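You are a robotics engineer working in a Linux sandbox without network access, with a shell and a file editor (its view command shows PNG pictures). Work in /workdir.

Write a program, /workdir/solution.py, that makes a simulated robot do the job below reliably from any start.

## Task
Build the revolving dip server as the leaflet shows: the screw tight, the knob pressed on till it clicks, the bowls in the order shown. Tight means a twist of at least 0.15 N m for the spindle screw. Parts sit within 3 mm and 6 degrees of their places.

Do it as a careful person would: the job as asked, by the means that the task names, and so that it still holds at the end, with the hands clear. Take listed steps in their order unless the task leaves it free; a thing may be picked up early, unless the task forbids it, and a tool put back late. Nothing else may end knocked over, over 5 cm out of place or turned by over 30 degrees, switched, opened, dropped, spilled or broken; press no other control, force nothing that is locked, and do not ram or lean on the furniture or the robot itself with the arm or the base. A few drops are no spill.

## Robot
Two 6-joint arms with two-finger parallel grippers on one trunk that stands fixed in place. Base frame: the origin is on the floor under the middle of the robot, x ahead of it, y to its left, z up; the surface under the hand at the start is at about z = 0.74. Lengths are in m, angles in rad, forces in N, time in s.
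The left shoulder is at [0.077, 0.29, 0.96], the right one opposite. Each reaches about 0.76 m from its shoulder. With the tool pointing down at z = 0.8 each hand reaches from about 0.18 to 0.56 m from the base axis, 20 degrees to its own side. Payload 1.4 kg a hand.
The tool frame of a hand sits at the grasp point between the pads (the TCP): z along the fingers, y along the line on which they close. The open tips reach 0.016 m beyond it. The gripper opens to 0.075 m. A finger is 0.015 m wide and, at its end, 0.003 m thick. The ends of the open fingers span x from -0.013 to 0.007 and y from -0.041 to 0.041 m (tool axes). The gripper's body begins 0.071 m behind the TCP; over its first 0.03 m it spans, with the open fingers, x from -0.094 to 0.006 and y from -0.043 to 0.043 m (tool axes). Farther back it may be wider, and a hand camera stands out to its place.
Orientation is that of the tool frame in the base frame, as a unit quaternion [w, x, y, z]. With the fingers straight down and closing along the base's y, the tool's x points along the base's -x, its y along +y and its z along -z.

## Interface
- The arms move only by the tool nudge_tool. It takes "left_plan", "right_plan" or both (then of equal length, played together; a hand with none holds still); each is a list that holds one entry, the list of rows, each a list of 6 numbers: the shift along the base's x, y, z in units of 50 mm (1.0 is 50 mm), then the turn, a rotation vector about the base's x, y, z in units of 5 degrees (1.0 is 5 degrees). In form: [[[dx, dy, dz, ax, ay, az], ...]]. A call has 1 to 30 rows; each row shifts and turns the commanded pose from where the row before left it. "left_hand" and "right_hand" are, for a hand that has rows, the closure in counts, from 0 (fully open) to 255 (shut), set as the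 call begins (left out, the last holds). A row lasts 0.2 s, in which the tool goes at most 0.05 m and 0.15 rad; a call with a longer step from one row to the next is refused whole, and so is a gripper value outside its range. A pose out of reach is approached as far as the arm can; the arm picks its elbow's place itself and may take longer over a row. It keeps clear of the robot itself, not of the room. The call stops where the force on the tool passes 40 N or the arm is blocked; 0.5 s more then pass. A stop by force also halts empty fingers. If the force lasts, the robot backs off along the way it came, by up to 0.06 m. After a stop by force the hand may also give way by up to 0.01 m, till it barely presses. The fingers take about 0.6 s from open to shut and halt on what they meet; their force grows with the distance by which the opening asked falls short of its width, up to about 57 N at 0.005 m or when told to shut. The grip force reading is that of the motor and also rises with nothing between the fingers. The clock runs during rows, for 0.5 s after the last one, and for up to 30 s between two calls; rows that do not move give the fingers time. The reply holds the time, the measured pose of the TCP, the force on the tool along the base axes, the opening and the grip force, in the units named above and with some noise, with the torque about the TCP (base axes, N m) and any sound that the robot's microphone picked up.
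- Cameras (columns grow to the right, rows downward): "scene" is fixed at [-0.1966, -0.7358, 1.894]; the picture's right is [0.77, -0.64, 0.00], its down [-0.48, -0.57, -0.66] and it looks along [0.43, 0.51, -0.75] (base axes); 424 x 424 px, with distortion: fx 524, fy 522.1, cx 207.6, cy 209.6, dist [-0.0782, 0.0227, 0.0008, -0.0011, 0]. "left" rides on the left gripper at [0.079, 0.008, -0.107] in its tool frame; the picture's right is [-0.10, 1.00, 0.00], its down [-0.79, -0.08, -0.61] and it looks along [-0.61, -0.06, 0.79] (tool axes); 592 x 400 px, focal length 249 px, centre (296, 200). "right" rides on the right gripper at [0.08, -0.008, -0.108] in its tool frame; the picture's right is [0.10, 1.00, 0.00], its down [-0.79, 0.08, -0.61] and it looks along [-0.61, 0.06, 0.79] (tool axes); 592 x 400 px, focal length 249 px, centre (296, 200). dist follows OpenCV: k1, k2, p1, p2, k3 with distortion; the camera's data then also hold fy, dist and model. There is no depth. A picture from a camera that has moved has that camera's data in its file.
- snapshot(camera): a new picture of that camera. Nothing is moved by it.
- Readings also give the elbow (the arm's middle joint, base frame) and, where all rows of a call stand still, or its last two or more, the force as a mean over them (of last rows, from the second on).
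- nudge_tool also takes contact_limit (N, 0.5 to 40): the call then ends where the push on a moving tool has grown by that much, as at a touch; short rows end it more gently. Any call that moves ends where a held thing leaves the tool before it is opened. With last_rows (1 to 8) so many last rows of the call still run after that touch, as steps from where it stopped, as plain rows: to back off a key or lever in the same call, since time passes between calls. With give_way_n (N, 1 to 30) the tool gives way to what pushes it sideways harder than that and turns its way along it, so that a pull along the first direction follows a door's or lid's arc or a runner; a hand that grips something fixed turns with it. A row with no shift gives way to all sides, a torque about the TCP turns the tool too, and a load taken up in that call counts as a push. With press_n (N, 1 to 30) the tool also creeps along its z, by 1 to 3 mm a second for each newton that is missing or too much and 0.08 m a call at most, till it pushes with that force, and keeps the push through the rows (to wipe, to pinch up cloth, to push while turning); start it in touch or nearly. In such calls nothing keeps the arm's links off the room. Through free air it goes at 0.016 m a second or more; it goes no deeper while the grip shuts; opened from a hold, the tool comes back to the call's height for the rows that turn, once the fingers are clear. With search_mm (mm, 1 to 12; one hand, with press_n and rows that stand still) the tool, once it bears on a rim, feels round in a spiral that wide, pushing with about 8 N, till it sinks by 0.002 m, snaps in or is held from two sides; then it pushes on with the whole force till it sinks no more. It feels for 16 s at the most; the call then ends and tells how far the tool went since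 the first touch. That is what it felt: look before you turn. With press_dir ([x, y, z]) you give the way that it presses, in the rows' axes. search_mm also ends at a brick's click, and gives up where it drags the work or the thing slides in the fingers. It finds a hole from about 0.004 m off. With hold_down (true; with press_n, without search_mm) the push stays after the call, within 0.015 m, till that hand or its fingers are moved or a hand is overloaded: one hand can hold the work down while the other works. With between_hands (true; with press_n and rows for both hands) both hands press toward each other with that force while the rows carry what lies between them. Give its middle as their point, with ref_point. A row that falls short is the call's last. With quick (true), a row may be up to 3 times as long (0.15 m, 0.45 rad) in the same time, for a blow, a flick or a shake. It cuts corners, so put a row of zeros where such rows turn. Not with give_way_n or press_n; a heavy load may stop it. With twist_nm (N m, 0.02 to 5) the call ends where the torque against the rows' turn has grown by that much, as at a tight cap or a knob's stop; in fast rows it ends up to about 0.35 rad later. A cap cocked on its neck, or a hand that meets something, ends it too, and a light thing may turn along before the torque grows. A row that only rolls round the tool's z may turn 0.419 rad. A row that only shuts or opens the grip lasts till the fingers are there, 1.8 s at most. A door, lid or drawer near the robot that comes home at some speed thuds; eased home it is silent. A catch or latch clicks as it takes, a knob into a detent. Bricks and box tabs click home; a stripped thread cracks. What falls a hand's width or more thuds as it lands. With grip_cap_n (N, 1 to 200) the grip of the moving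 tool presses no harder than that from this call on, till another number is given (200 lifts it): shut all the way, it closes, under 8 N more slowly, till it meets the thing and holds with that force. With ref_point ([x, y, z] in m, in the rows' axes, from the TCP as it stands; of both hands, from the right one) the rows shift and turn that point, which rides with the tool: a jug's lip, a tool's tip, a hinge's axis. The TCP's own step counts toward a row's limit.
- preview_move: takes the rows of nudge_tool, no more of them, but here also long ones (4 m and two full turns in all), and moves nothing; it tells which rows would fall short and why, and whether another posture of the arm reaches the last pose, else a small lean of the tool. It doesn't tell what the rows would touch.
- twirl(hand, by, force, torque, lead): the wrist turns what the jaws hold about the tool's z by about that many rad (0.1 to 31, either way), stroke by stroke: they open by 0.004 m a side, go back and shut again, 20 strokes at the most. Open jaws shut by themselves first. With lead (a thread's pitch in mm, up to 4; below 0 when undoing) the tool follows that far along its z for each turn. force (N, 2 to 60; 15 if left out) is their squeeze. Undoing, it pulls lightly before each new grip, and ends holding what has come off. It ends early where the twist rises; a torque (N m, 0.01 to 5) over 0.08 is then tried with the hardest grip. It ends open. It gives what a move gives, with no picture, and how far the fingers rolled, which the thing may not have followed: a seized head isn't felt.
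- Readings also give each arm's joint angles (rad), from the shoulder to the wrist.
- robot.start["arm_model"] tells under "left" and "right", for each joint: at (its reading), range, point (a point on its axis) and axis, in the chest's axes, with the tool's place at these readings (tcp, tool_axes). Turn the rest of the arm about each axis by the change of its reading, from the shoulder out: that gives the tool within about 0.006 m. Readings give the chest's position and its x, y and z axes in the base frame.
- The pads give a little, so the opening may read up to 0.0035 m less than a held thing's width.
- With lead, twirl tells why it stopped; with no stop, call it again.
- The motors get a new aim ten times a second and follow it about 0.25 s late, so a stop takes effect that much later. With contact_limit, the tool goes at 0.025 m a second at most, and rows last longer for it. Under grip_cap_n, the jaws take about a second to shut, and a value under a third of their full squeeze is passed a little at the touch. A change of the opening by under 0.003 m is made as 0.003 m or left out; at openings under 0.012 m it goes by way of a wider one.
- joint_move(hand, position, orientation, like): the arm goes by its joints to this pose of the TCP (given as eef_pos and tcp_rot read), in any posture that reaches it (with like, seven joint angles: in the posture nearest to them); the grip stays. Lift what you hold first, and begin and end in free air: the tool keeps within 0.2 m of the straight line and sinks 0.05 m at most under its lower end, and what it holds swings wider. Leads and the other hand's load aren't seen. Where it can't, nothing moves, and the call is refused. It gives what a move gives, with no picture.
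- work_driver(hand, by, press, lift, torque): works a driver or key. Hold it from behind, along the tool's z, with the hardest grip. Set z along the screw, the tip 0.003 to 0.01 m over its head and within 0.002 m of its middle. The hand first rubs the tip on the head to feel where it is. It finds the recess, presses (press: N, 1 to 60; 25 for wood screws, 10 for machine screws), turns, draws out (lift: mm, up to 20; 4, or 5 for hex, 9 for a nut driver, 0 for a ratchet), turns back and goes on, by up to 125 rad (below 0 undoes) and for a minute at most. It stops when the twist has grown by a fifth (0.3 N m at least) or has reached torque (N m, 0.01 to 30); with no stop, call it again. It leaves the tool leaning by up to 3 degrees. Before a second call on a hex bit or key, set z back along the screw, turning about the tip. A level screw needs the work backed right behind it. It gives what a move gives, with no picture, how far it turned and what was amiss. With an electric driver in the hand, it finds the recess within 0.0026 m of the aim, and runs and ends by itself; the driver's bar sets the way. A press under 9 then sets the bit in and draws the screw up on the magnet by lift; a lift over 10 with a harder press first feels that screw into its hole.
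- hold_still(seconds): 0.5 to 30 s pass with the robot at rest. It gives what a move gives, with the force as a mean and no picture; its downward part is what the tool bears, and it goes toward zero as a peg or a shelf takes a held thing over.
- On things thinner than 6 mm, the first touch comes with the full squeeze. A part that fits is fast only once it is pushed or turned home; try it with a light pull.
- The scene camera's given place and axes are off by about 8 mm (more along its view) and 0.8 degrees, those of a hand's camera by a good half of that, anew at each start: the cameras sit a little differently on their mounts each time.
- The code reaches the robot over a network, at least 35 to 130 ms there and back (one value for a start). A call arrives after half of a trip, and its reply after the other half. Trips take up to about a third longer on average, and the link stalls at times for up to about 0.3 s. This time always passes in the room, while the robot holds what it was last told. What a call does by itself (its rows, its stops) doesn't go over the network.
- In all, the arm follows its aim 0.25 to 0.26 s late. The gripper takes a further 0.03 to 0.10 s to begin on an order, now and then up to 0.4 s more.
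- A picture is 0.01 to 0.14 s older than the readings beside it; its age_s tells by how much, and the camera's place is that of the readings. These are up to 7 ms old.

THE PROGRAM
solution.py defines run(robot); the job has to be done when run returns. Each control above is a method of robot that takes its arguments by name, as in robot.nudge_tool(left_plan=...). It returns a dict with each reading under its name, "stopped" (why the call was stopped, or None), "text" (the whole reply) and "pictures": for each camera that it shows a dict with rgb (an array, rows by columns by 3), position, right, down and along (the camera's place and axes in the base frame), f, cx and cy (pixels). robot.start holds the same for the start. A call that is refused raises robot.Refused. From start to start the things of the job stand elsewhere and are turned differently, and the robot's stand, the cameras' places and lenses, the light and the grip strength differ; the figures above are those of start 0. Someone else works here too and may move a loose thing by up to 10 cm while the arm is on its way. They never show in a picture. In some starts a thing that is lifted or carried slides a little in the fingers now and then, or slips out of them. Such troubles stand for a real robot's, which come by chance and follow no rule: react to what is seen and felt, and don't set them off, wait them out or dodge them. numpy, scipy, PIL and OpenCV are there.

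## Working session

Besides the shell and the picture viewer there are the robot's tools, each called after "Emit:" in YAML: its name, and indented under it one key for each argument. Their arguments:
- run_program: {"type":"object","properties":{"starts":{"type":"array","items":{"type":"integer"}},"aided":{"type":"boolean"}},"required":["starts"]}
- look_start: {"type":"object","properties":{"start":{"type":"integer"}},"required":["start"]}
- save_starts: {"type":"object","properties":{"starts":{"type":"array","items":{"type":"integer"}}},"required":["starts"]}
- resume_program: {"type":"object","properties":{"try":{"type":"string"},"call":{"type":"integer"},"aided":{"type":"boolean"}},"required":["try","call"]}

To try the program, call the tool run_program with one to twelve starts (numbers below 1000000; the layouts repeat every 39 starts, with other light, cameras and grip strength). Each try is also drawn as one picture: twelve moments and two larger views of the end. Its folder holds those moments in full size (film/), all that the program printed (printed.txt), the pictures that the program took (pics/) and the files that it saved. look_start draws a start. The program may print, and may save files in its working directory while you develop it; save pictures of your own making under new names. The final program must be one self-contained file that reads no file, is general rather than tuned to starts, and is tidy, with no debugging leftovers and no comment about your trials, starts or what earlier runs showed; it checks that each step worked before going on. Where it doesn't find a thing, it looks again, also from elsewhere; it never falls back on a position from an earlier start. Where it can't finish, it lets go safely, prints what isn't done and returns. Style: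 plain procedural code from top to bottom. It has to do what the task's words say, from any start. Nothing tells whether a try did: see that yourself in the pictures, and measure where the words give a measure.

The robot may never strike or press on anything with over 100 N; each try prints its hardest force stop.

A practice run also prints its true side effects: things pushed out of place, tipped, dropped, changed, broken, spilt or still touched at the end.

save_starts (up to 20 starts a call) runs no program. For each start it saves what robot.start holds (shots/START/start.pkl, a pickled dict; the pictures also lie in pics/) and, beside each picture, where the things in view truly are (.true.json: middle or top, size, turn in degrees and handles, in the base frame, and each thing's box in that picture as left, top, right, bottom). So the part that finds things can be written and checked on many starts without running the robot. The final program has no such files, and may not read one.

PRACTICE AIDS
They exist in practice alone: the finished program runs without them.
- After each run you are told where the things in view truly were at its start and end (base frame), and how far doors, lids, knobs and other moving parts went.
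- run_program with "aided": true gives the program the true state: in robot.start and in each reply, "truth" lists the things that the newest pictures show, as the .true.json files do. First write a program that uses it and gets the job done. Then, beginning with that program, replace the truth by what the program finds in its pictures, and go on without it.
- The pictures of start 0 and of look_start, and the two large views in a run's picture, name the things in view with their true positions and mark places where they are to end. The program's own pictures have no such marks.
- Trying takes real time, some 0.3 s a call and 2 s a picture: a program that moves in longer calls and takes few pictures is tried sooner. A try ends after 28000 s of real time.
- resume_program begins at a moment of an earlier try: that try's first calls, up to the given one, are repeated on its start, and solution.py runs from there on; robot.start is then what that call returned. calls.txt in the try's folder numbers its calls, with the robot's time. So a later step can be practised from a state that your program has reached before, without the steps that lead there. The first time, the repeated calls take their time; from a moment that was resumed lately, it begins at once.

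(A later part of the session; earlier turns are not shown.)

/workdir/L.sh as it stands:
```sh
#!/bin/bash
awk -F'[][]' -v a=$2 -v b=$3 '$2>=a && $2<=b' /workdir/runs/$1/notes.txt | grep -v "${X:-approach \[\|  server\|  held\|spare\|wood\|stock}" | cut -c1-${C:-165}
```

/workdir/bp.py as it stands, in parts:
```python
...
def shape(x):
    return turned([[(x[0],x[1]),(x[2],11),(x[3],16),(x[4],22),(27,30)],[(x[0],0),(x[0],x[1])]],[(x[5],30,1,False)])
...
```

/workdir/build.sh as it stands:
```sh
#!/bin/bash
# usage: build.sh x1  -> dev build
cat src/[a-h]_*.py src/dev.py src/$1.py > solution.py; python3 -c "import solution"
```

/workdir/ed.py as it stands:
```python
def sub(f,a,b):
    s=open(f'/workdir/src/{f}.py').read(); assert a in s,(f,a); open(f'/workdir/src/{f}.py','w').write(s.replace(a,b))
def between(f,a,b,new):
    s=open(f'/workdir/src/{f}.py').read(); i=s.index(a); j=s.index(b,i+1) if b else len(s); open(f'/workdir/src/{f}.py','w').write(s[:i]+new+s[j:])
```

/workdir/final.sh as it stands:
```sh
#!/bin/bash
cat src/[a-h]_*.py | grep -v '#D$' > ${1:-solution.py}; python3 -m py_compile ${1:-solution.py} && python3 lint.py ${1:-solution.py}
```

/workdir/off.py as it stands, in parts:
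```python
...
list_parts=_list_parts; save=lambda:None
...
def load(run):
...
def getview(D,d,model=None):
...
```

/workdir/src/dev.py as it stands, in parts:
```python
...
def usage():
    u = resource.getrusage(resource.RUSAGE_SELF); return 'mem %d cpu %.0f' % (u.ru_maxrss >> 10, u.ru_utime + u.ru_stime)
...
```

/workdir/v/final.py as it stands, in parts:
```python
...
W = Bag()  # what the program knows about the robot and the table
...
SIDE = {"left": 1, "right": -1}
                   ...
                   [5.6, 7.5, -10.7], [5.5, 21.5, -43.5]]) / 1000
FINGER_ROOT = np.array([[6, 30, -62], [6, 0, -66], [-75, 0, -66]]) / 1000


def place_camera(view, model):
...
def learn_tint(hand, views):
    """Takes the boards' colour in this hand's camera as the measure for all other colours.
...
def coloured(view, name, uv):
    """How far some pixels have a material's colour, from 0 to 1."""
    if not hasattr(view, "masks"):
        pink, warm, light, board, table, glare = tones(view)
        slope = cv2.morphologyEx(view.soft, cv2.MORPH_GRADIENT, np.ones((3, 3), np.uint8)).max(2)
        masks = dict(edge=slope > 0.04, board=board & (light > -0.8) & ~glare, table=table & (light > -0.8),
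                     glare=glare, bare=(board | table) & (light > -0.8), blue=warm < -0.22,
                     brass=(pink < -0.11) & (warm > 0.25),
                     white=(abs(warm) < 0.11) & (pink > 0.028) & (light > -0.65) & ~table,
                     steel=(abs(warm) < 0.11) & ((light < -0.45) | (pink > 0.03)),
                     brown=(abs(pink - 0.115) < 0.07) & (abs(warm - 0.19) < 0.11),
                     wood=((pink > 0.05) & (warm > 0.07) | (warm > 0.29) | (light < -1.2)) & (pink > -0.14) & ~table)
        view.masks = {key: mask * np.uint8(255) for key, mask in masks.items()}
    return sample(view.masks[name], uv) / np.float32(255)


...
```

```bash
cd /workdir; ls -d runs/043*; for d in runs/043*; do echo $d; ls $d | tr '\n' ' '; echo; done | head -30; free -m; df -h /workdir /tmp | cat; du -sh runs; uptime
```

```text
runs/043_start1092
runs/043_start1093
runs/043_start1095
runs/043_start1096
runs/043_start1098
runs/043_start1099
runs/043_start1100
runs/043_start1101
runs/043_start1103
runs/043_start1104
runs/043_start1106
runs/043_start1107
runs/043_start1092
pics printed.txt solution.py 
runs/043_start1093
pics printed.txt solution.py 
runs/043_start1095
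pics printed.txt solution.py 
runs/043_start1096
pics printed.txt solution.py 
runs/043_start1098
pics printed.txt solution.py 
runs/043_start1099
pics printed.txt solution.py 
runs/043_start1100
pics printed.txt solution.py 
runs/043_start1101
pics printed.txt solution.py 
runs/043_start1103
calls.txt film film.png log.pkl notes.txt pics printed.txt solution.py 
runs/043_start1104
pics printed.txt solution.py 
runs/043_start1106
pics printed.txt solution.py 
runs/043_start1107
pics printed.txt solution.py 
               total        used        free      shared  buff/cache   available
Mem:            3984         288        3767          13         105        3696
Swap:              0           0           0
Filesystem      Size  Used Avail Use% Mounted on
/dev/vda        252G  7.2G   74G   9% /
/dev/vda        252G  7.2G   74G   9% /
5.5G	runs
 04:53:13 up 1 day,  4:47,  0 users,  load average: 0.00, 0.00, 0.66
```

```bash
cd /workdir && for d in runs/043*; do echo $d $(ls $d/pics | wc -l) $(ls -t $d/pics | head -1) $(stat -c %y $d/pics | cut -c12-19) "$(head -c 300 $d/printed.txt)"; done; tail -1 runs/043_start1103/notes.txt; stat -c %y runs/043_start1103/notes.txt; for d in runs/039*; do tail -1 $d/notes.txt; done; dmesg 2>/dev/null | tail -5
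```

```text
runs/043_start1092 68 000_left.json 03:42:05 
runs/043_start1093 70 000_left.json 03:40:47 
runs/043_start1095 70 000_left.json 03:40:47 
runs/043_start1096 70 000_left.json 03:41:25 
runs/043_start1098 70 000_left.json 03:40:48 
runs/043_start1099 70 000_left.json 03:41:29 
runs/043_start1100 70 000_left.json 03:42:13 
runs/043_start1101 70 000_left.json 03:41:26 
runs/043_start1103 326 000_left.json 04:25:47 The dip server is built.
runs/043_start1104 70 000_left.json 03:42:14 
runs/043_start1106 70 000_left.json 03:41:15 
runs/043_start1107 82 000_left.json 03:41:05 
[851] real time 2748.0449 mem 349 cpu 167
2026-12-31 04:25:51.155898807 +0000
[887] real time 1308.8595 mem 375 cpu 217
[1202] real time 2056.1575 mem 377 cpu 173
[916] real time 1704.7573 mem 375 cpu 87
[908] real time 1580.5778 mem 370 cpu 104
[916] real time 1670.1627 mem 376 cpu 109
[871] real time 1643.5082 mem 375 cpu 98
[1051] real time 1877.1773 mem 369 cpu 93
```

```bash
cd /workdir && grep -n '\.image\|\.soft\|\.rgb\|\.hidden\|sightings' src/[a-h]_*.py | cut -c1-190; sed -n '/^def sample/,/^def visible/p' src/c_see.py; cat off.py | head -40
```

```text
src/c_see.py:34:    view.image = cv2.GaussianBlur(view.rgb.astype(np.float32) / 255, (0, 0), 0.6)
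src/c_see.py:35:    view.soft = cv2.GaussianBlur(np.sqrt(view.image), (0, 0), 1.0)
src/c_see.py:36:    view.hidden = np.zeros(view.rgb.shape[:2], np.uint8)
src/c_see.py:37:    view.hidden[275:] = 1
src/c_see.py:42:            cv2.fillConvexPoly(view.hidden, cv2.convexHull(np.round(part).astype(np.int32)), 1)
src/c_see.py:43:    view.hidden = cv2.dilate(view.hidden, np.ones((7, 7), np.uint8))
src/c_see.py:66:    height, width = view.hidden.shape
src/c_see.py:68:    return inside & (sample(view.hidden, uv, cv2.INTER_NEAREST) == 0)
src/c_see.py:149:        offset, strength = find_edges(view.image, project(view, points), normal, polarity, reach)
src/c_see.py:166:    step = sample(view.soft, uv + normal) - sample(view.soft, uv - normal)
src/c_see.py:181:    return sample(view.rgb, uv).astype(np.float32) + 4, visible(view, uv) & steep
src/d_cal.py:35:    light = cv2.GaussianBlur(np.log(view.soft.sum(2) + 0.1), (0, 0), 1.1)
src/d_cal.py:40:        offset, strength = find_edges(view.image, uv, normal, np.ones(len(uv)), reach)
src/d_cal.py:81:    """Fits both arms' errors and the base's place to all sightings of the base and of landmarks."""
src/d_cal.py:84:        for view, p, R in W.sightings:
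src/d_cal.py:108:    W.sightings.append((view, R.T @ (found.p - p), R.T @ found.R))
src/d_cal.py:132:    W.sightings, W.landmarks = [], []
src/d_cal.py:159:        known = sum(s[0].hand == hand for s in W.sightings) > 1
src/e_find.py:58:    red, green, blue = np.moveaxis(np.log(cv2.GaussianBlur(view.rgb.astype(np.float32), (0, 0), 0.9) + 4), 2, 0)
src/e_find.py:85:    red, green, blue = np.moveaxis(cv2.blur(view.rgb, (3, 3)).astype(int), 2, 0)
src/e_find.py:88:    ground = ((board | table) & (view.hidden == 0) & (light > 4.0)).astype(np.float32)
src/e_find.py:97:        slope = cv2.morphologyEx(view.soft, cv2.MORPH_GRADIENT, np.ones((3, 3), np.uint8)).max(2)
src/f_plan.py:44:    cover = np.zeros_like(view.hidden)
src/f_plan.py:48:    return Bag(**{**vars(view), "hidden": view.hidden | cv2.dilate(cover, np.ones((5, 5), np.uint8))})
src/h_job.py:39:    earlier, p, _ = W.sightings[0]
src/h_job.py:64:    W.sightings, W.landmarks = [], []
def sample(image, uv, method=cv2.INTER_LINEAR):
    grid = np.clip(uv, -9, 999).astype(np.float32).reshape(-1, uv.shape[-2], 2)
    out = cv2.remap(image, grid, None, method, borderMode=cv2.BORDER_REPLICATE)
    return out.reshape(uv.shape[:-1] + image.shape[2:])


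def visible(view, uv):
import glob,pickle,os,sys,zlib
for _f in sorted(glob.glob('/workdir/src/[a-h]_*.py'))+['/workdir/src/dev.py']: exec(compile(open(_f).read(),_f,'exec'))
from mont import mont
list_parts=_list_parts; save=lambda:None
np.set_printoptions(precision=4,suppress=True,linewidth=190)
def load(run):
    run=glob.glob(f'/workdir/runs/{run}')[0]
    D=pickle.load(open(run+'/log.pkl','rb')); D['run']=run
    files=[f for f in sorted(glob.glob(run+'/pics/*.png'),key=lambda f:int(os.path.basename(f).split('_')[0])) if not os.path.basename(f).startswith('000')]
    files=files[len(files)-len(D['views']):]
    for d,f in zip(D['views'],files): d['file']=f
    D['by']={d['n']:d for d in D['views']}; D['models']={h:np.r_[m,np.zeros(21-len(m))] for h,m in D['models'].items()}
    W.arm={h:Bag(model=D['models'][h],mount=D['mounts'][h][0],mount_weight=D['mounts'][h][1],held=None,tint=D.get('tints',{}).get(h)) for h in SIDE}
    W.robot=Bag(n=0,truth=D['truth0']); W.fitted=[]; W.loose=[]
    return D
def state(D,i):
    vars(W).update(pickle.loads(zlib.decompress(D['check'][i][2])))
def getview(D,d,model=None):
    if isinstance(d,int):
        d=D['by'][max(n for n in D['by'] if n<=d)]
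        c=[i for i,c in enumerate(D['check']) if c[0]<=d['n']]
        if c: state(D,c[-1])
        W.base,W.base_yaw,W.fitted=d['base'],d['yaw'],d['fitted']; W.arm[d['hand']].held=d['held'] and Bag(**vars(d['held'])); W.robot.truth=d['truth']
    v=Bag(**d); v.rgb=cv2.imread(d['file'])[...,::-1].copy()
    W.arm[v.hand].model=D['models'][v.hand] if model is None else model
    develop(v); return v
def draw(v,items,s=2,box=None,col=(0,255,0)):
    im=np.ascontiguousarray(v.rgb[...,::-1]); x0=y0=0
    if box is not None:
        x0,y0=max(0,int(box[0])),max(0,int(box[1])); im=im[y0:int(box[3]),x0:int(box[2])]
    im=cv2.resize(im,None,fx=s,fy=s,interpolation=cv2.INTER_CUBIC)
    for shape,pose in items:
        P=outline(v,shape,pose)[0]
        for u in project(v,P): cv2.circle(im,tuple(np.round((u-[x0,y0]+.5)*s-.5).astype(int).tolist()),0 if s<3 else 1,col,-1)
    return im
def world(D):
    th={}
    for d in [dict(truth=D['truth0'])]+D['views']:
        for t in d['truth'] or []: th[(t['name'],tuple(np.round(t['centre'],2)))]=t
    return list(th.values())
```

```bash
cd /workdir && sed -n 30,42p src/d_cal.py && cat > mem.py <<'E'
from off import *
import time
D=load('043_start1103'); W.middle=W.base=np.array([.478,.159,.74]); W.base_yaw=0; W.empty=[]
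t=time.time()
views=[getview(D,d) for d in D['views'] if d['n']<=104]
V=[v for v in views if 'look_about' in v.tag]; print(len(views),len(V),usage())
W.searches=0
for h in SIDE: learn_tint(h,[v for v in V if v.hand==h])
print({h:W.arm[h].tint for h in SIDE})
list_parts(V)
for p in sorted(W.loose,key=lambda p:(p.kind,p.p[0])): print(p.kind,p.wood,(p.p*1e3).round(1),round(getattr(p,'merit',0),3))
print(usage(),time.time()-t)
E
python3 mem.py > v/m1.txt; python3 - <<'E'
from ed import *
sub('c_see','''    view.image = cv2.GaussianBlur(view.rgb.astype(np.float32) / 255, (0, 0), 0.6)
    view.soft = cv2.GaussianBlur(np.sqrt(view.image), (0, 0), 1.0)
''','''    view.rgb = view.rgb[:280].copy()  # lower down, a picture shows little but the hand
    image = cv2.GaussianBlur(view.rgb.astype(np.float32) / 255, (0, 0), 0.6)
    soft = cv2.GaussianBlur(np.sqrt(image), (0, 0), 1.0)
    view.image, view.soft = (image * WHITE).astype(np.uint16), (soft * WHITE).astype(np.uint16)
''')
sub('c_see','''[-75, 0, -66]]) / 1000
''','''[-75, 0, -66]]) / 1000
WHITE = np.float32(60000)  # smoothed pictures are kept as whole numbers, to save memory
''')
sub('c_see','''    return out.reshape(uv.shape[:-1] + image.shape[2:])
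''','''    return (out / WHITE if image.dtype == np.uint16 else out).reshape(uv.shape[:-1] + image.shape[2:])
''')
sub('d_cal','view.soft.sum(2) + 0.1','(view.soft / WHITE).sum(2) + 0.1')
sub('e_find','edge=slope > 0.04,','edge=slope > 0.04 * WHITE,')
E
python3 mem.py > v/m2.txt; paste v/m1.txt v/m2.txt | cut -c1-200
```

```text
        t = project(view, points + tangents, eye) - uv
        return uv, np.c_[t[:, 1], -t[:, 0]] / np.linalg.norm(t, axis=1)[:, None]

    shifts = lattice(0.012, 0.001, np.arange(-0.012, 0.0121, 0.002))
    uv, normal = project(view, points - shifts[:, None], view.mount), seen(np.zeros(6))[1]
    light = cv2.GaussianBlur(np.log(view.soft.sum(2) + 0.1), (0, 0), 1.1)
    contrast = np.clip(sample(light, uv + normal) - sample(light, uv - normal), -0.25, 0.25)
    x = np.r_[shifts[contrast.sum(1).argmax()], 0, 0, 0]
    for reach in (4, 3, 2, 2):
        uv, normal = seen(x)
        offset, strength = find_edges(view.image, uv, normal, np.ones(len(uv)), reach)
        goal, weight = uv + offset[:, None] * normal, np.clip(strength / 0.1, 0, 1) / 0.4
        result = least_squares(lambda x: np.r_[((seen(x)[0] - goal) * normal).sum(1) * weight, x / MODEL_DOUBT[MOUNT]],
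32 18 mem 313 cpu 1	32 18 mem 200 cpu 1
{'left': array([-0.0807,  0.1007], dtype=float32), 'right': array([-0.0761,  0.0455], dtype=float32)}	{'left': array([-0.0807,  0.1007], dtype=float32), 'right': array([-0.0761,  0.0455], dtype=float3
bowl purpleheart [ 322.7 -250.5  748.9] 0.94	bowl purpleheart [ 322.7 -250.5  748.9] 0.945
bowl walnut [ 457.7 -117.1  748.6] 0.887	bowl walnut [ 457.7 -117.1  748.6] 0.886
bowl oak [551.7 -43.1 749. ] 0.818	bowl oak [551.7 -43.1 749. ] 0.817
bowl padauk [ 562.9 -148.   749.1] 0.924	bowl padauk [ 562.9 -148.   749.1] 0.923
bowl cherry [ 595.1 -247.4  749. ] 0.906	bowl cherry [ 595.1 -247.4  749. ] 0.905
bush None [ 419.2 -280.5  749.1] 0.745	bush None [ 419.  -280.4  749.2] 0.738
glide None [281.3 581.2 748.8] 0.971	glide None [281.3 581.2 748.8] 0.971
glide None [282.3 330.  749.1] 0.871	glide None [282.3 330.  749.1] 0.871
glide None [295.4 522.3 749.1] 0.953	glide None [295.4 522.3 749.1] 0.953
glide None [301.8 432.3 748.9] 0.898	glide None [301.8 432.3 748.9] 0.898
glide None [352.5 330.4 748.9] 0.826	glide None [352.5 330.4 748.9] 0.826
glide None [429.7 310.3 749.5] 0.814	glide None [429.7 310.3 749.4] 0.813
knob None [433.7 -34.8 749.2] 0.738	knob None [433.7 -34.8 749.2] 0.736
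screw None [ 327.9 -199.1  751.8] 0.967	screw None [ 327.9 -199.1  751.8] 0.967
top None [473.1 453.3 748.8] 0	top None [473.1 453.3 748.8] 0
washer None [ 312.4 -113.2  755.2] 0.91	washer None [ 312.4 -113.2  755.2] 0.91
mem 396 cpu 26 25.173707962036133	mem 261 cpu 26 25.261554718017578
```

```bash
cd /workdir && ./final.sh v/final.py; ./build.sh xf; rm -rf runs/043_start109* runs/043_start110[01467]
```

```text
unused top []
attrs never read []
2047 lines; over 130: [] over 120: 0
```

Emit:
run_program:
  starts: [1131,1132,1134,1135,1137,1138,1139,1140,1143]
  aided: true

```text
start 1131: the program ran to its end; ended at 722 s after 462 calls; force stops 0; side effects: none; picture: runs/044_start1131/film.png
truly, at the start (base frame, m): server base middle [0.364, 0.056, 0.772], turned 4.0 degrees; ball glide middle [0.228, 0.426, 0.759], turned 77.0 degrees; ball glide middle [0.268, 0.425, 0.759], turned -164.0 degrees; ball glide middle [0.246, 0.36, 0.759], turned -26.0 degrees; ball glide middle [0.377, 0.235, 0.759], turned -50.0 degrees; ball glide middle [0.331, 0.236, 0.759], turned 145.0 degrees; ball glide middle [0.522, 0.255, 0.759], turned 159.0 degrees; spindle bush middle [0.231, -0.152, 0.772], turned -57.0 degrees; server top middle [0.444, 0.44, 0.765], turned 163.0 degrees; stepped washer middle [0.255, -0.21, 0.759], turned -90.0 degrees; walnut dip bowl middle [0.415, -0.298, 0.764], turned 118.0 degrees; cherry dip bowl middle [0.536, -0.359, 0.764], turned 16.0 degrees; purpleheart dip bowl middle [0.505, -0.155, 0.764], turned -90.0 degrees; oak dip bowl middle [0.423, -0.115, 0.764], turned -136.0 degrees; padauk dip bowl middle [0.505, -0.245, 0.764], turned -90.0 degrees; spindle screw middle [0.329, -0.225, 0.754],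 turned -161.0 degrees
truly, at the end (base frame, m): server base middle [0.364, 0.056, 0.772], turned 4.0 degrees; ball glide middle [0.333, -0.007, 0.764], turned -131.0 degrees; ball glide middle [0.395, 0.118, 0.764], turned -64.0 degrees; ball glide middle [0.434, 0.061, 0.764], turned 130.0 degrees; ball glide middle [0.403, -0.002, 0.764], turned 114.0 degrees; spindle bush middle [0.181, -0.161, 0.75], turned -89.0 degrees; server top middle [0.444, 0.44, 0.765], turned 163.0 degrees; stepped washer middle [0.255, -0.21, 0.759], turned -90.0 degrees; walnut dip bowl middle [0.415, -0.298, 0.764], turned 118.0 degrees; cherry dip bowl middle [0.536, -0.359, 0.764], turned 16.0 degrees; purpleheart dip bowl middle [0.505, -0.155, 0.764], turned -90.0 degrees; oak dip bowl middle [0.423, -0.115, 0.764], turned -136.0 degrees; padauk dip bowl middle [0.505, -0.245, 0.764], turned -90.0 degrees; spindle screw middle [0.329, -0.225, 0.754], turned -161.0 degrees; dome knob middle [0.325, -0.152, 0.77], turned -32.0 degrees; blue tee hex key middle [0.332, -0.29, 0.797], turned -90.0 degrees
Not done: the right arm is blocked. Still to be fitted: bush, top, washer, screw, knob, bowl.
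The right hand has let go but may not be clear: the right arm is blocked.

start 1132: the program ran to its end; ended at 1372 s after 892 calls; force stops 0; side effects: none; picture: runs/044_start1132/film.png
truly, at the start (base frame, m): server base middle [0.371, 0.053, 0.772], turned -112.0 degrees; ball glide middle [0.248, 0.484, 0.759], turned 18.0 degrees; ball glide middle [0.253, 0.396, 0.759], turned 77.0 degrees; ball glide middle [0.222, 0.335, 0.759], turned -123.0 degrees; ball glide middle [0.268, 0.284, 0.759], turned 116.0 degrees; ball glide middle [0.26, 0.213, 0.759], turned -49.0 degrees; ball glide middle [0.514, 0.212, 0.759], turned 65.0 degrees; spindle bush middle [0.238, -0.343, 0.772], turned 0.0 degrees; server top middle [0.45, 0.426, 0.765], turned -92.0 degrees; stepped washer middle [0.253, -0.222, 0.759], turned -88.0 degrees; walnut dip bowl middle [0.419, -0.252, 0.764], turned -88.0 degrees; cherry dip bowl middle [0.525, -0.321, 0.764], turned -71.0 degrees; purpleheart dip bowl middle [0.536, -0.171, 0.764], turned 153.0 degrees; oak dip bowl middle [0.421, -0.342, 0.764], turned -88.0 degrees; padauk dip bowl middle [0.504, -0.249, 0.764], turned -88.0 degrees; spindle screw middle [0.269, -0.309, 0.754], turned 143.0 degrees
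truly, at the end (base frame, m): server base middle [0.372, 0.052, 0.772], turned -112.0 degrees; server top middle [0.373, 0.053, 0.791], turned -152.0 degrees; stepped washer middle [0.372, 0.052, 0.81], turned -115.0 degrees; walnut dip bowl middle [0.429, 0.11, 0.796], turned 32.0 degrees; cherry dip bowl middle [0.336, 0.123, 0.796], turned 3.0 degrees; purpleheart dip bowl middle [0.293, 0.039, 0.796], turned -164.0 degrees; oak dip bowl middle [0.36, -0.026, 0.796], turned -26.0 degrees; padauk dip bowl middle [0.444, 0.017, 0.796], turned -30.0 degrees; spindle screw middle [0.372, 0.052, 0.809], turned 31.0 degrees; dome knob middle [0.373, 0.053, 0.815], turned 26.0 degrees; blue tee hex key middle [0.332, -0.299, 0.797], turned -88.0 degrees; first server parts board middle [0.38, 0.35, 0.744], turned -90.0 degrees; second server parts board middle [0.379, -0.248, 0.764], turned -88.0 degrees; finishing pyramid middle [0.469, 0.757, 0.9], turned 90.0 degrees
The dip server is built.

start 1134: the program ran to its end; ended at 1394 s after 924 calls; force stops 0; side effects: none; picture: runs/044_start1134/film.png
truly, at the start (base frame, m): server base middle [0.368, 0.091, 0.772], turned 166.0 degrees; ball glide middle [0.223, 0.518, 0.759], turned 36.0 degrees; ball glide middle [0.265, 0.426, 0.759], turned 44.0 degrees; ball glide middle [0.235, 0.383, 0.759], turned 27.0 degrees; ball glide middle [0.242, 0.342, 0.759], turned -90.0 degrees; ball glide middle [0.242, 0.285, 0.759], turned -90.0 degrees; ball glide middle [0.297, 0.282, 0.759], turned -90.0 degrees; spindle bush middle [0.259, -0.072, 0.772], turned -177.0 degrees; server top middle [0.458, 0.486, 0.765], turned 60.0 degrees; stepped washer middle [0.253, -0.174, 0.759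], turned -90.0 degrees; walnut dip bowl middle [0.405, -0.191, 0.764], turned -111.0 degrees; cherry dip bowl middle [0.532, -0.311, 0.764], turned 100.0 degrees; purpleheart dip bowl middle [0.503, -0.081, 0.764], turned -68.0 degrees; oak dip bowl middle [0.418, -0.3, 0.764], turned -90.0 degrees; padauk dip bowl middle [0.498, -0.195, 0.764], turned -116.0 degrees; spindle screw middle [0.25, -0.284, 0.754], turned -82.0 degrees
truly, at the end (base frame, m): server base middle [0.431, 0.053, 0.772], turned 169.0 degrees; server top middle [0.432, 0.053, 0.791], turned -1.0 degrees; walnut dip bowl middle [0.48, 0.118, 0.796], turned -96.0 degrees; cherry dip bowl middle [0.385, 0.119, 0.796], turned 175.0 degrees; purpleheart dip bowl middle [0.355, 0.03, 0.796], turned 7.0 degrees; oak dip bowl middle [0.43, -0.027, 0.796], turned -77.0 degrees; padauk dip bowl middle [0.507, 0.027, 0.796], turned -118.0 degrees; dome knob middle [0.432, 0.053, 0.815], turned -75.0 degrees; blue tee hex key middle [0.33, -0.255, 0.797], turned -90.0 degrees; first server parts board middle [0.38, 0.4, 0.744], turned -90.0 degrees; second server parts board middle [0.378, -0.205, 0.764], turned -90.0 degrees
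The dip server is built.

start 1135: the program ran to its end; ended at 1291 s after 865 calls; force stops 0; side effects: none; picture: runs/044_start1135/film.png
truly, at the start (base frame, m): server base middle [0.536, 0.111, 0.772], turned -162.0 degrees; ball glide middle [0.377, 0.485, 0.759], turned -14.0 degrees; ball glide middle [0.363, 0.416, 0.759], turned -105.0 degrees; ball glide middle [0.491, 0.341, 0.759], turned 106.0 degrees; ball glide middle [0.543, 0.313, 0.759], turned 66.0 degrees; ball glide middle [0.417, 0.331, 0.759], turned 92.0 degrees; ball glide middle [0.634, 0.298, 0.759], turned -109.0 degrees; spindle bush middle [0.379, -0.051, 0.772], turned 100.0 degrees; server top middle [0.536, 0.499, 0.765], turned 89.0 degrees; stepped washer middle [0.355, -0.16, 0.759], turned -90.0 degrees; walnut dip bowl middle [0.506, -0.194, 0.764], turned -172.0 degrees; cherry dip bowl middle [0.63, -0.328, 0.764], turned 141.0 degrees; purpleheart dip bowl middle [0.554, -0.093, 0.764], turned -157.0 degrees; oak dip bowl middle [0.542, -0.297, 0.764], turned -42.0 degrees; padauk dip bowl middle [0.605, -0.195, 0.764], turned -90.0 degrees; spindle screw middle [0.39, -0.237, 0.754], turned -114.0 degrees
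truly, at the end (base frame, m): server base middle [0.398, 0.077, 0.772], turned -155.0 degrees; server top middle [0.398, 0.077, 0.791], turned 28.0 degrees; walnut dip bowl middle [0.477, 0.091, 0.796], turned -52.0 degrees; cherry dip bowl middle [0.409, 0.157, 0.796], turned -157.0 degrees; purpleheart dip bowl middle [0.326, 0.112, 0.796], turned -126.0 degrees; oak dip bowl middle [0.343, 0.02, 0.796], turned -12.0 degrees; padauk dip bowl middle [0.435, 0.007, 0.796], turned -75.0 degrees; dome knob middle [0.398, 0.077, 0.814], turned -18.0 degrees; blue tee hex key middle [0.432, -0.24, 0.797], turned -90.0 degrees; first server parts board middle [0.511, 0.402, 0.744], turned -89.0 degrees; second server parts board middle [0.48, -0.19, 0.764], turned -90.0 degrees
The dip server is built.

start 1137: the program ran to its end; ended at 1299 s after 892 calls; force stops 0; side effects: none; picture: runs/044_start1137/film.png
truly, at the start (base frame, m): server base middle [0.409, 0.156, 0.772], turned -17.0 degrees; ball glide middle [0.239, 0.563, 0.759], turned -89.0 degrees; ball glide middle [0.241, 0.505, 0.759], turned -89.0 degrees; ball glide middle [0.242, 0.448, 0.759], turned -89.0 degrees; ball glide middle [0.429, 0.351, 0.759], turned -27.0 degrees; ball glide middle [0.269, 0.375, 0.759], turned -80.0 degrees; ball glide middle [0.534, 0.358, 0.759], turned -153.0 degrees; spindle bush middle [0.235, -0.158, 0.772], turned 15.0 degrees; server top middle [0.451, 0.537, 0.765], turned -69.0 degrees; stepped washer middle [0.255, -0.11, 0.759], turned -90.0 degrees; walnut dip bowl middle [0.42, -0.145, 0.764], turned -90.0 degrees; cherry dip bowl middle [0.505, -0.235, 0.764], turned -90.0 degrees; purpleheart dip bowl middle [0.414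, -0.256, 0.764], turned 132.0 degrees; oak dip bowl middle [0.222, -0.27, 0.764], turned -179.0 degrees; padauk dip bowl middle [0.5, -0.131, 0.764], turned -171.0 degrees; spindle screw middle [0.31, -0.074, 0.754], turned -107.0 degrees
truly, at the end (base frame, m): server base middle [0.339, 0.106, 0.772], turned 7.0 degrees; server top middle [0.339, 0.107, 0.791], turned -131.0 degrees; walnut dip bowl middle [0.371, 0.18, 0.796], turned -150.0 degrees; cherry dip bowl middle [0.279, 0.16, 0.796], turned -16.0 degrees; purpleheart dip bowl middle [0.27, 0.066, 0.796], turned 180.0 degrees; oak dip bowl middle [0.356, 0.028, 0.796], turned -149.0 degrees; padauk dip bowl middle [0.418, 0.099, 0.796], turned -171.0 degrees; dome knob middle [0.339, 0.107, 0.815], turned 83.0 degrees; first server parts board middle [0.38, 0.451, 0.744], turned -89.0 degrees; blue tee hex key middle [0.332, -0.19, 0.797], turned -90.0 degrees; second server parts board middle [0.38, -0.14, 0.764], turned -90.0 degrees
The dip server is built.

start 1138: the program ran to its end; ended at 1610 s after 1097 calls; force stops 1, the hardest at 40 N; side effects: none; picture: runs/044_start1138/film.png
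truly, at the start (base frame, m): server base middle [0.549, 0.011, 0.772], turned 0.0 degrees; ball glide middle [0.391, 0.331, 0.759], turned 161.0 degrees; ball glide middle [0.671, 0.166, 0.759], turned -47.0 degrees; ball glide middle [0.511, 0.171, 0.759], turned 154.0 degrees; ball glide middle [0.397, 0.246, 0.759], turned -97.0 degrees; ball glide middle [0.39, 0.189, 0.759], turned -97.0 degrees; ball glide middle [0.444, 0.179, 0.759], turned -97.0 degrees; spindle bush middle [0.494, -0.156, 0.772], turned 60.0 degrees; server top middle [0.605, 0.395, 0.765], turned -28.0 degrees; stepped washer middle [0.405, -0.26, 0.759], turned -90.0 degrees; walnut dip bowl middle [0.479, -0.228, 0.764], turned -10.0 degrees; cherry dip bowl middle [0.549, -0.425, 0.764], turned 105.0 degrees; purpleheart dip bowl middle [0.663, -0.204, 0.764], turned 83.0 degrees; oak dip bowl middle [0.386, -0.393, 0.764], turned -41.0 degrees; padauk dip bowl middle [0.655, -0.295, 0.764], turned -90.0 degrees; spindle screw middle [0.446, -0.375, 0.754], turned -40.0 degrees
truly, at the end (base frame, m): server base middle [0.424, 0.059, 0.772], turned 19.0 degrees; server top middle [0.425, 0.06, 0.791], turned -73.0 degrees; stepped washer middle [0.424, 0.06, 0.81], turned -69.0 degrees; walnut dip bowl middle [0.474, 0.124, 0.796], turned 5.0 degrees; cherry dip bowl middle [0.38, 0.126, 0.796], turned 90.0 degrees; purpleheart dip bowl middle [0.348, 0.037, 0.796], turned 114.0 degrees; oak dip bowl middle [0.423, -0.02, 0.796], turned 63.0 degrees; padauk dip bowl middle [0.5, 0.034, 0.796], turned -60.0 degrees; spindle screw middle [0.424, 0.059, 0.809], turned -89.0 degrees; dome knob middle [0.425, 0.06, 0.815], turned -151.0 degrees; blue tee hex key middle [0.482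, -0.34, 0.797], turned -90.0 degrees; second server parts board middle [0.53, -0.29, 0.764], turned -90.0 degrees; first server parts board middle [0.541, 0.286, 0.744], turned -97.0 degrees; workshop drawing middle [0.39, 0.83, 0.88], its own corners [[0.478, 0.736, 0.88], [0.449, 0.944, 0.88], [0.302, 0.924, 0.88], [0.331, 0.716, 0.88]], 100% lying open; finishing pyramid middle [0.619, 0.707, 0.9], turned 90.0 degrees
The dip server is built.

start 1139: the program ran to its end; ended at 1478 s after 944 calls; force stops 0; side effects: none; picture: runs/044_start1139/film.png
truly, at the start (base frame, m): server base middle [0.418, 0.06, 0.772], turned -19.0 degrees; ball glide middle [0.232, 0.481, 0.759], turned -12.0 degrees; ball glide middle [0.302, 0.34, 0.759], turned 29.0 degrees; ball glide middle [0.314, 0.287, 0.759], turned 153.0 degrees; ball glide middle [0.308, 0.46, 0.759], turned 57.0 degrees; ball glide middle [0.291, 0.418, 0.759], turned 176.0 degrees; ball glide middle [0.249, 0.213, 0.759], turned -83.0 degrees; spindle bush middle [0.448, -0.136, 0.772], turned -58.0 degrees; server top middle [0.466, 0.383, 0.765], turned 95.0 degrees; stepped washer middle [0.255, -0.21, 0.759], turned -90.0 degrees; walnut dip bowl middle [0.433, -0.219, 0.764], turned 99.0 degrees; cherry dip bowl middle [0.292, -0.142, 0.764], turned 20.0 degrees; purpleheart dip bowl middle [0.493, -0.368, 0.764], turned -155.0 degrees; oak dip bowl middle [0.404, -0.359, 0.764], turned -36.0 degrees; padauk dip bowl middle [0.505, -0.245, 0.764], turned -90.0 degrees; spindle screw middle [0.318, -0.218, 0.754], turned -139.0 degrees
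truly, at the end (base frame, m): server base middle [0.418, 0.06, 0.772], turned -19.0 degrees; server top middle [0.419, 0.06, 0.791], turned 51.0 degrees; walnut dip bowl middle [0.485, 0.104, 0.796], turned 172.0 degrees; cherry dip bowl middle [0.398, 0.138, 0.796], turned 46.0 degrees; purpleheart dip bowl middle [0.339, 0.064, 0.796], turned -67.0 degrees; oak dip bowl middle [0.391, -0.014, 0.796], turned 20.0 degrees; padauk dip bowl middle [0.482, 0.01, 0.796], turned -30.0 degrees; dome knob middle [0.419, 0.06, 0.815], turned -177.0 degrees; blue tee hex key middle [0.332, -0.29, 0.797], turned -90.0 degrees; first server parts board middle [0.38, 0.35, 0.744], turned -90.0 degrees; second server parts board middle [0.38, -0.24, 0.764], turned -90.0 degrees
The dip server is built.

start 1140: the program ran to its end; ended at 1546 s after 989 calls; force stops 0; side effects: none; picture: runs/044_start1140/film.png
truly, at the start (base frame, m): server base middle [0.464, 0.064, 0.772], turned -81.0 degrees; ball glide middle [0.435, 0.425, 0.759], turned 152.0 degrees; ball glide middle [0.447, 0.287, 0.759], turned -117.0 degrees; ball glide middle [0.413, 0.356, 0.759], turned -124.0 degrees; ball glide middle [0.349, 0.489, 0.759], turned -73.0 degrees; ball glide middle [0.4, 0.255, 0.759], turned -114.0 degrees; ball glide middle [0.603, 0.256, 0.759], turned 151.0 degrees; spindle bush middle [0.409, -0.135, 0.772], turned -25.0 degrees; server top middle [0.602, 0.45, 0.765], turned -167.0 degrees; stepped washer middle [0.355, -0.21, 0.759], turned -90.0 degrees; walnut dip bowl middle [0.505, -0.228, 0.764], turned -107.0 degrees; cherry dip bowl middle [0.631, -0.332, 0.764], turned -176.0 degrees; purpleheart dip bowl middle [0.605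, -0.155, 0.764], turned -90.0 degrees; oak dip bowl middle [0.538, -0.353, 0.764], turned -72.0 degrees; padauk dip bowl middle [0.605, -0.245, 0.764], turned -90.0 degrees; spindle screw middle [0.382, -0.276, 0.754], turned 126.0 degrees
truly, at the end (base frame, m): server base middle [0.408, 0.056, 0.772], turned -63.0 degrees; server top middle [0.409, 0.057, 0.791], turned 147.0 degrees; walnut dip bowl middle [0.453, 0.124, 0.796], turned -17.0 degrees; cherry dip bowl middle [0.358, 0.119, 0.796], turned -134.0 degrees; purpleheart dip bowl middle [0.334, 0.029, 0.796], turned -61.0 degrees; oak dip bowl middle [0.413, -0.023, 0.796], turned -60.0 degrees; padauk dip bowl middle [0.485, 0.036, 0.796], turned -45.0 degrees; dome knob middle [0.409, 0.057, 0.815], turned 105.0 degrees; blue tee hex key middle [0.432, -0.29, 0.797], turned -90.0 degrees; first server parts board middle [0.504, 0.365, 0.744], turned -86.0 degrees; second server parts board middle [0.48, -0.24, 0.764], turned -90.0 degrees
The dip server is built.

start 1143: the program ran to its end; ended at 1288 s after 837 calls; force stops 0; side effects: none; picture: runs/044_start1143/film.png
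truly, at the start (base frame, m): server base middle [0.471, 0.06, 0.772], turned -12.0 degrees; ball glide middle [0.221, 0.338, 0.759], turned 52.0 degrees; ball glide middle [0.264, 0.355, 0.759], turned 86.0 degrees; ball glide middle [0.277, 0.286, 0.759], turned -3.0 degrees; ball glide middle [0.242, 0.292, 0.759], turned -90.0 degrees; ball glide middle [0.242, 0.235, 0.759], turned -90.0 degrees; ball glide middle [0.225, 0.434, 0.759], turned 161.0 degrees; spindle bush middle [0.25, -0.103, 0.772], turned 39.0 degrees; server top middle [0.423, 0.447, 0.765], turned -99.0 degrees; stepped washer middle [0.255, -0.21, 0.759], turned -90.0 degrees; walnut dip bowl middle [0.42, -0.245, 0.764], turned -90.0 degrees; cherry dip bowl middle [0.505, -0.335, 0.764], turned -90.0 degrees; purpleheart dip bowl middle [0.536, -0.161, 0.764], turned 62.0 degrees; oak dip bowl middle [0.408, -0.367, 0.764], turned -68.0 degrees; padauk dip bowl middle [0.505, -0.245, 0.764], turned -90.0 degrees; spindle screw middle [0.386, -0.19, 0.754], turned 110.0 degrees
truly, at the end (base frame, m): server base middle [0.416, 0.058, 0.772], turned 6.0 degrees; server top middle [0.416, 0.058, 0.791], turned -139.0 degrees; stepped washer middle [0.416, 0.058, 0.81], turned -124.0 degrees; walnut dip bowl middle [0.457, 0.128, 0.796], turned -2.0 degrees; cherry dip bowl middle [0.363, 0.119, 0.796], turned -60.0 degrees; purpleheart dip bowl middle [0.343, 0.027, 0.796], turned 91.0 degrees; oak dip bowl middle [0.423, -0.021, 0.796], turned -55.0 degrees; padauk dip bowl middle [0.494, 0.04, 0.796], turned -47.0 degrees; spindle screw middle [0.416, 0.058, 0.809], turned -159.0 degrees; dome knob middle [0.416, 0.058, 0.815], turned -22.0 degrees; blue tee hex key middle [0.332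, -0.29, 0.797], turned -90.0 degrees; first server parts board middle [0.38, 0.35, 0.744], turned -90.0 degrees; second server parts board middle [0.38, -0.24, 0.764], turned -90.0 degrees
The dip server is built.
```

```bash
cd /workdir; grep '=====' runs/044_start1131/notes.txt | tail -4; C=230 X='approach \[\|  server\|  held\|spare\|wood\|stock\|  sits' ./L.sh 044_start1131 280 470 | tail -60
```

```text
[248] ===== 6 glide t=368 mem 248 cpu 71
[284] ===== 7 bush t=415 mem 248 cpu 72
[358] ===== 8 listed t=517 mem 249 cpu 91
[433] ===== 9 listed t=646 mem 252 cpu 118
[284]    released glide err [ 0.8 -3.1  2. ] tilt 0 0 z [0.754, 0.775]
[284] ===== 7 bush t=415 mem 248 cpu 72
[284] move bush right 2.8 [ 0.228 -0.156  0.749] [90. 10. 45. 10.  0.] None
[290]    refind 0.87 68 [ 0.6  2.4 -0.1] [  1. -63.]
[290]    refind bush err [-2.3 -1.7  0.1] tilt 0 1 z [0.749, 0.795]
[294]    shut right [ 228.8 -155.9  793.3] F [0.1, 0.2, 1.1] w 0.0206 gf 27.5000
[294]    grasp [-0.7 -0.  -0.2]
[297]    lifted bush err [-2.4 -0.5 -2.8] tilt 1 1 z [0.766, 0.813]
[298] ! stopped in row 5 (right hand): the held thing left the tool []
[298] SLIPPED bush [ 0.2203 -0.1597  0.8183]
[300] SEARCH bush
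[358] ===== 8 listed t=517 mem 249 cpu 91
[358] move bush right 48.8 [ 0.159 -0.164  0.751] [  0. -15.  30. -15.   0.] [ 0.331 -0.478  0.751]
[364]    refind 0.57 47 [ 7.2  0.7 -0.5] [90.  0.]
[364]    refind bush err [ 5.1 -2.2  0.4] tilt 90 90 z [0.736, 0.765]
[369]    shut right [ 206.3 -161.5  761.3] F [0.0, -0.7, 2.1] w 0.0211 gf 28.3000
[369]    grasp [ 0.7 -1.6  0. ]
[372]    lifted bush err [ 2.8 -2.   2.3] tilt 89 90 z [0.751, 0.782]
[373] ! stopped in row 3 (right hand): the held thing left the tool []
[373] SLIPPED bush [ 0.1607 -0.1654  0.8151]
[375] SEARCH bush
[433] ===== 9 listed t=646 mem 252 cpu 118
[433] move bush right 48.9 [ 0.156 -0.163  0.751] [  1. -15.  30. -15.   0.] [ 0.331 -0.481  0.751]
[439]    refind 0.67 48 [12.  11.8  1. ] [90. 90.]
[439]    refind bush err [9.8 9.8 1.7] tilt 90 90 z [0.736, 0.765]
[439] move bush right 36.9 [ 0.191 -0.174  0.752] [ 90. -30.  60.  60.   0.] [0.335 0.28  0.749]
[441] ! None ["right hand out of reach, approached as far as the arm can: row 9 (row 9: the arm would meet the robot's body; short by 0.002 m and 0.07 rad)"]
[442] ! None ["right hand out of reach, approached as far as the arm can: row 1 (row 1: the arm would meet the robot's body; short by 0.016 m and 0.0 rad)"]
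[443] ! None ["right hand out of reach, approached as far as the arm can: row 1 (row 1: the arm would meet the robot's body; short by 0.003 m and 0.017 rad)"]
[444] ! None ["right hand out of reach, approached as far as the arm can: row 1 (row 1: the arm would meet the robot's body; short by 0.015 m and 0.0 rad)"]
[444] move bush left 44.7 [ 0.191 -0.174  0.752] [-90.  10. -30.  10.   0.] [0.261 0.34  0.76 ]
[446] ! None ["right hand out of reach, approached as far as the arm can: row 1 (row 1: the arm would meet the robot's body; short by 0.038 m and 0.0 rad)"]
[447] ! None ["right hand out of reach, approached as far as the arm can: row 1 (row 1: the arm would meet the robot's body; short by 0.015 m and 0.0 rad)"]
[448] ! None ["right hand out of reach, approached as far as the arm can: row 1 (row 1: the arm would meet the robot's body; short by 0.039 m and 0.0 rad)"]
[449] ! None ["right hand out of reach, approached as far as the arm can: row 1 (row 1: the arm would meet the robot's body; short by 0.016 m and 0.0 rad)"]
[450] ! None ["right hand out of reach, approached as far as the arm can: row 1 (row 1: the arm would meet the robot's body; short by 0.039 m and 0.0 rad)"]
[451] ! None ["right hand out of reach, approached as far as the arm can: row 1 (row 1: the arm would meet the robot's body; short by 0.016 m and 0.0 rad)"]
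[452] ! None ["right hand out of reach, approached as far as the arm can: row 1 (row 1: the arm would meet the robot's body; short by 0.04 m and 0.0 rad)"]
[453] ! None ["right hand out of reach, approached as far as the arm can: row 1 (row 1: the arm would meet the robot's body; short by 0.016 m and 0.0 rad)"]
[454] ! None ["right hand out of reach, approached as far as the arm can: row 1 (row 1: the arm would meet the robot's body; short by 0.038 m and 0.0 rad)"]
[455] ! None ["right hand out of reach, approached as far as the arm can: row 1 (row 1: the arm would meet the robot's body; short by 0.016 m and 0.0 rad)"]
[456] ! None ["right hand out of reach, approached as far as the arm can: row 1 (row 1: the arm would meet the robot's body; short by 0.039 m and 0.0 rad)"]
[457] ! None ["right hand out of reach, approached as far as the arm can: row 1 (row 1: the arm would meet the robot's body; short by 0.016 m and 0.0 rad)"]
[458] ! None ["right hand out of reach, approached as far as the arm can: row 1 (row 1: the arm would meet the robot's body; short by 0.039 m and 0.0 rad)"]
[459] ! None ["right hand out of reach, approached as far as the arm can: row 1 (row 1: the arm would meet the robot's body; short by 0.015 m and 0.0 rad)"]
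[460] ! None ["right hand out of reach, approached as far as the arm can: row 1 (row 1: the arm would meet the robot's body; short by 0.039 m and 0.0 rad)"]
[461] ! None ["right hand out of reach, approached as far as the arm can: row 1 (row 1: the arm would meet the robot's body; short by 0.016 m and 0.0 rad)"]
[462] real time 869.2277 mem 253 cpu 147
```

```bash
cd /workdir && N=25 python3 rep.py '044*' | cut -c1-190 | grep -v '^$' | head -90
```

```text
044_start1131 | The right hand has let go but may not be clear: the right arm is block | [462] 147s strokes []  
     298:SLIPPED bush [ 0.2203 -0.1597 0.8183]; 300:SEARCH bush; 358:stage bush; 373:SLIPPED bush [ 0.1607 -0.1654 0.8151]; 375:SEARCH bush; 433:stage bush; 439:stage bush; 441:!  ["right : 
044_start1132 | The dip server is built. | [892] 115s strokes ['58', '174', '7', '8'] 6.47 snap
     168:refind glide NONE; 168:SEARCH glide; 260:retry glide 
044_start1134 | The dip server is built. | [924] 91s strokes ['174', '174', '4', '5'] 7.36 snap
     453:stage screw 
044_start1135 | The dip server is built. | [865] 88s strokes ['174', '174', '79', '16'] 5.60 snap
     116:dragged [0.3777 0.0793 0.74 ] [0.3804 0.0807 0; 605:refind knob NONE; 605:SEARCH knob 
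044_start1137 | The dip server is built. | [892] 97s strokes ['174', '175', '63', '25'] 5.58 snap
     117:dragged [0.3449 0.1035 0.74 ] [0.3505 0.1031 0; 324:SLIPPED bush [ 0.2569 -0.123 0.8132]; 327:SEARCH bush; 753:!  ["right : row 4 (row 4:  meet the robot's body; short by 0.005 m an
044_start1138 | The dip server is built. | [1097] 130s strokes ['174', '95', '57', '12'] 5.80 snap
     116:dragged [0.4172 0.0572 0.74 ] [0.4223 0.0453 0; 196:retry glide; 333:retry glide; 344:retry glide; 354:retry glide; 457:!  3 : the force on the tool passed its limit at 40 N (the re
044_start1139 | The dip server is built. | [944] 120s strokes ['174', '174', '82', '22'] 5.62 snap
     396:stage screw; 413:SLIPPED screw [ 0.3292 -0.1993 0.7989]; 416:SEARCH screw; 474:stage screw; 492:SLIPPED screw [0.4316 0.389 0.7663]; 495:SEARCH screw 
044_start1140 | The dip server is built. | [989] 114s strokes ['60', '88', '13', '14'] 6.16 snap
     116:dragged [0.4136 0.0558 0.74 ] [0.4146 0.0504 0; 236:SLIPPED glide [0.4251 0.3193 0.8226]; 239:SEARCH glide; 369:stage glide; 527:stage screw 
044_start1143 | The dip server is built. | [837] 91s strokes ['175', '59', '78', '21'] 5.77 snap
     116:dragged [0.4146 0.0514 0.74 ] [0.4171 0.048 0.; 246:retry glide; 424:stage screw 
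```

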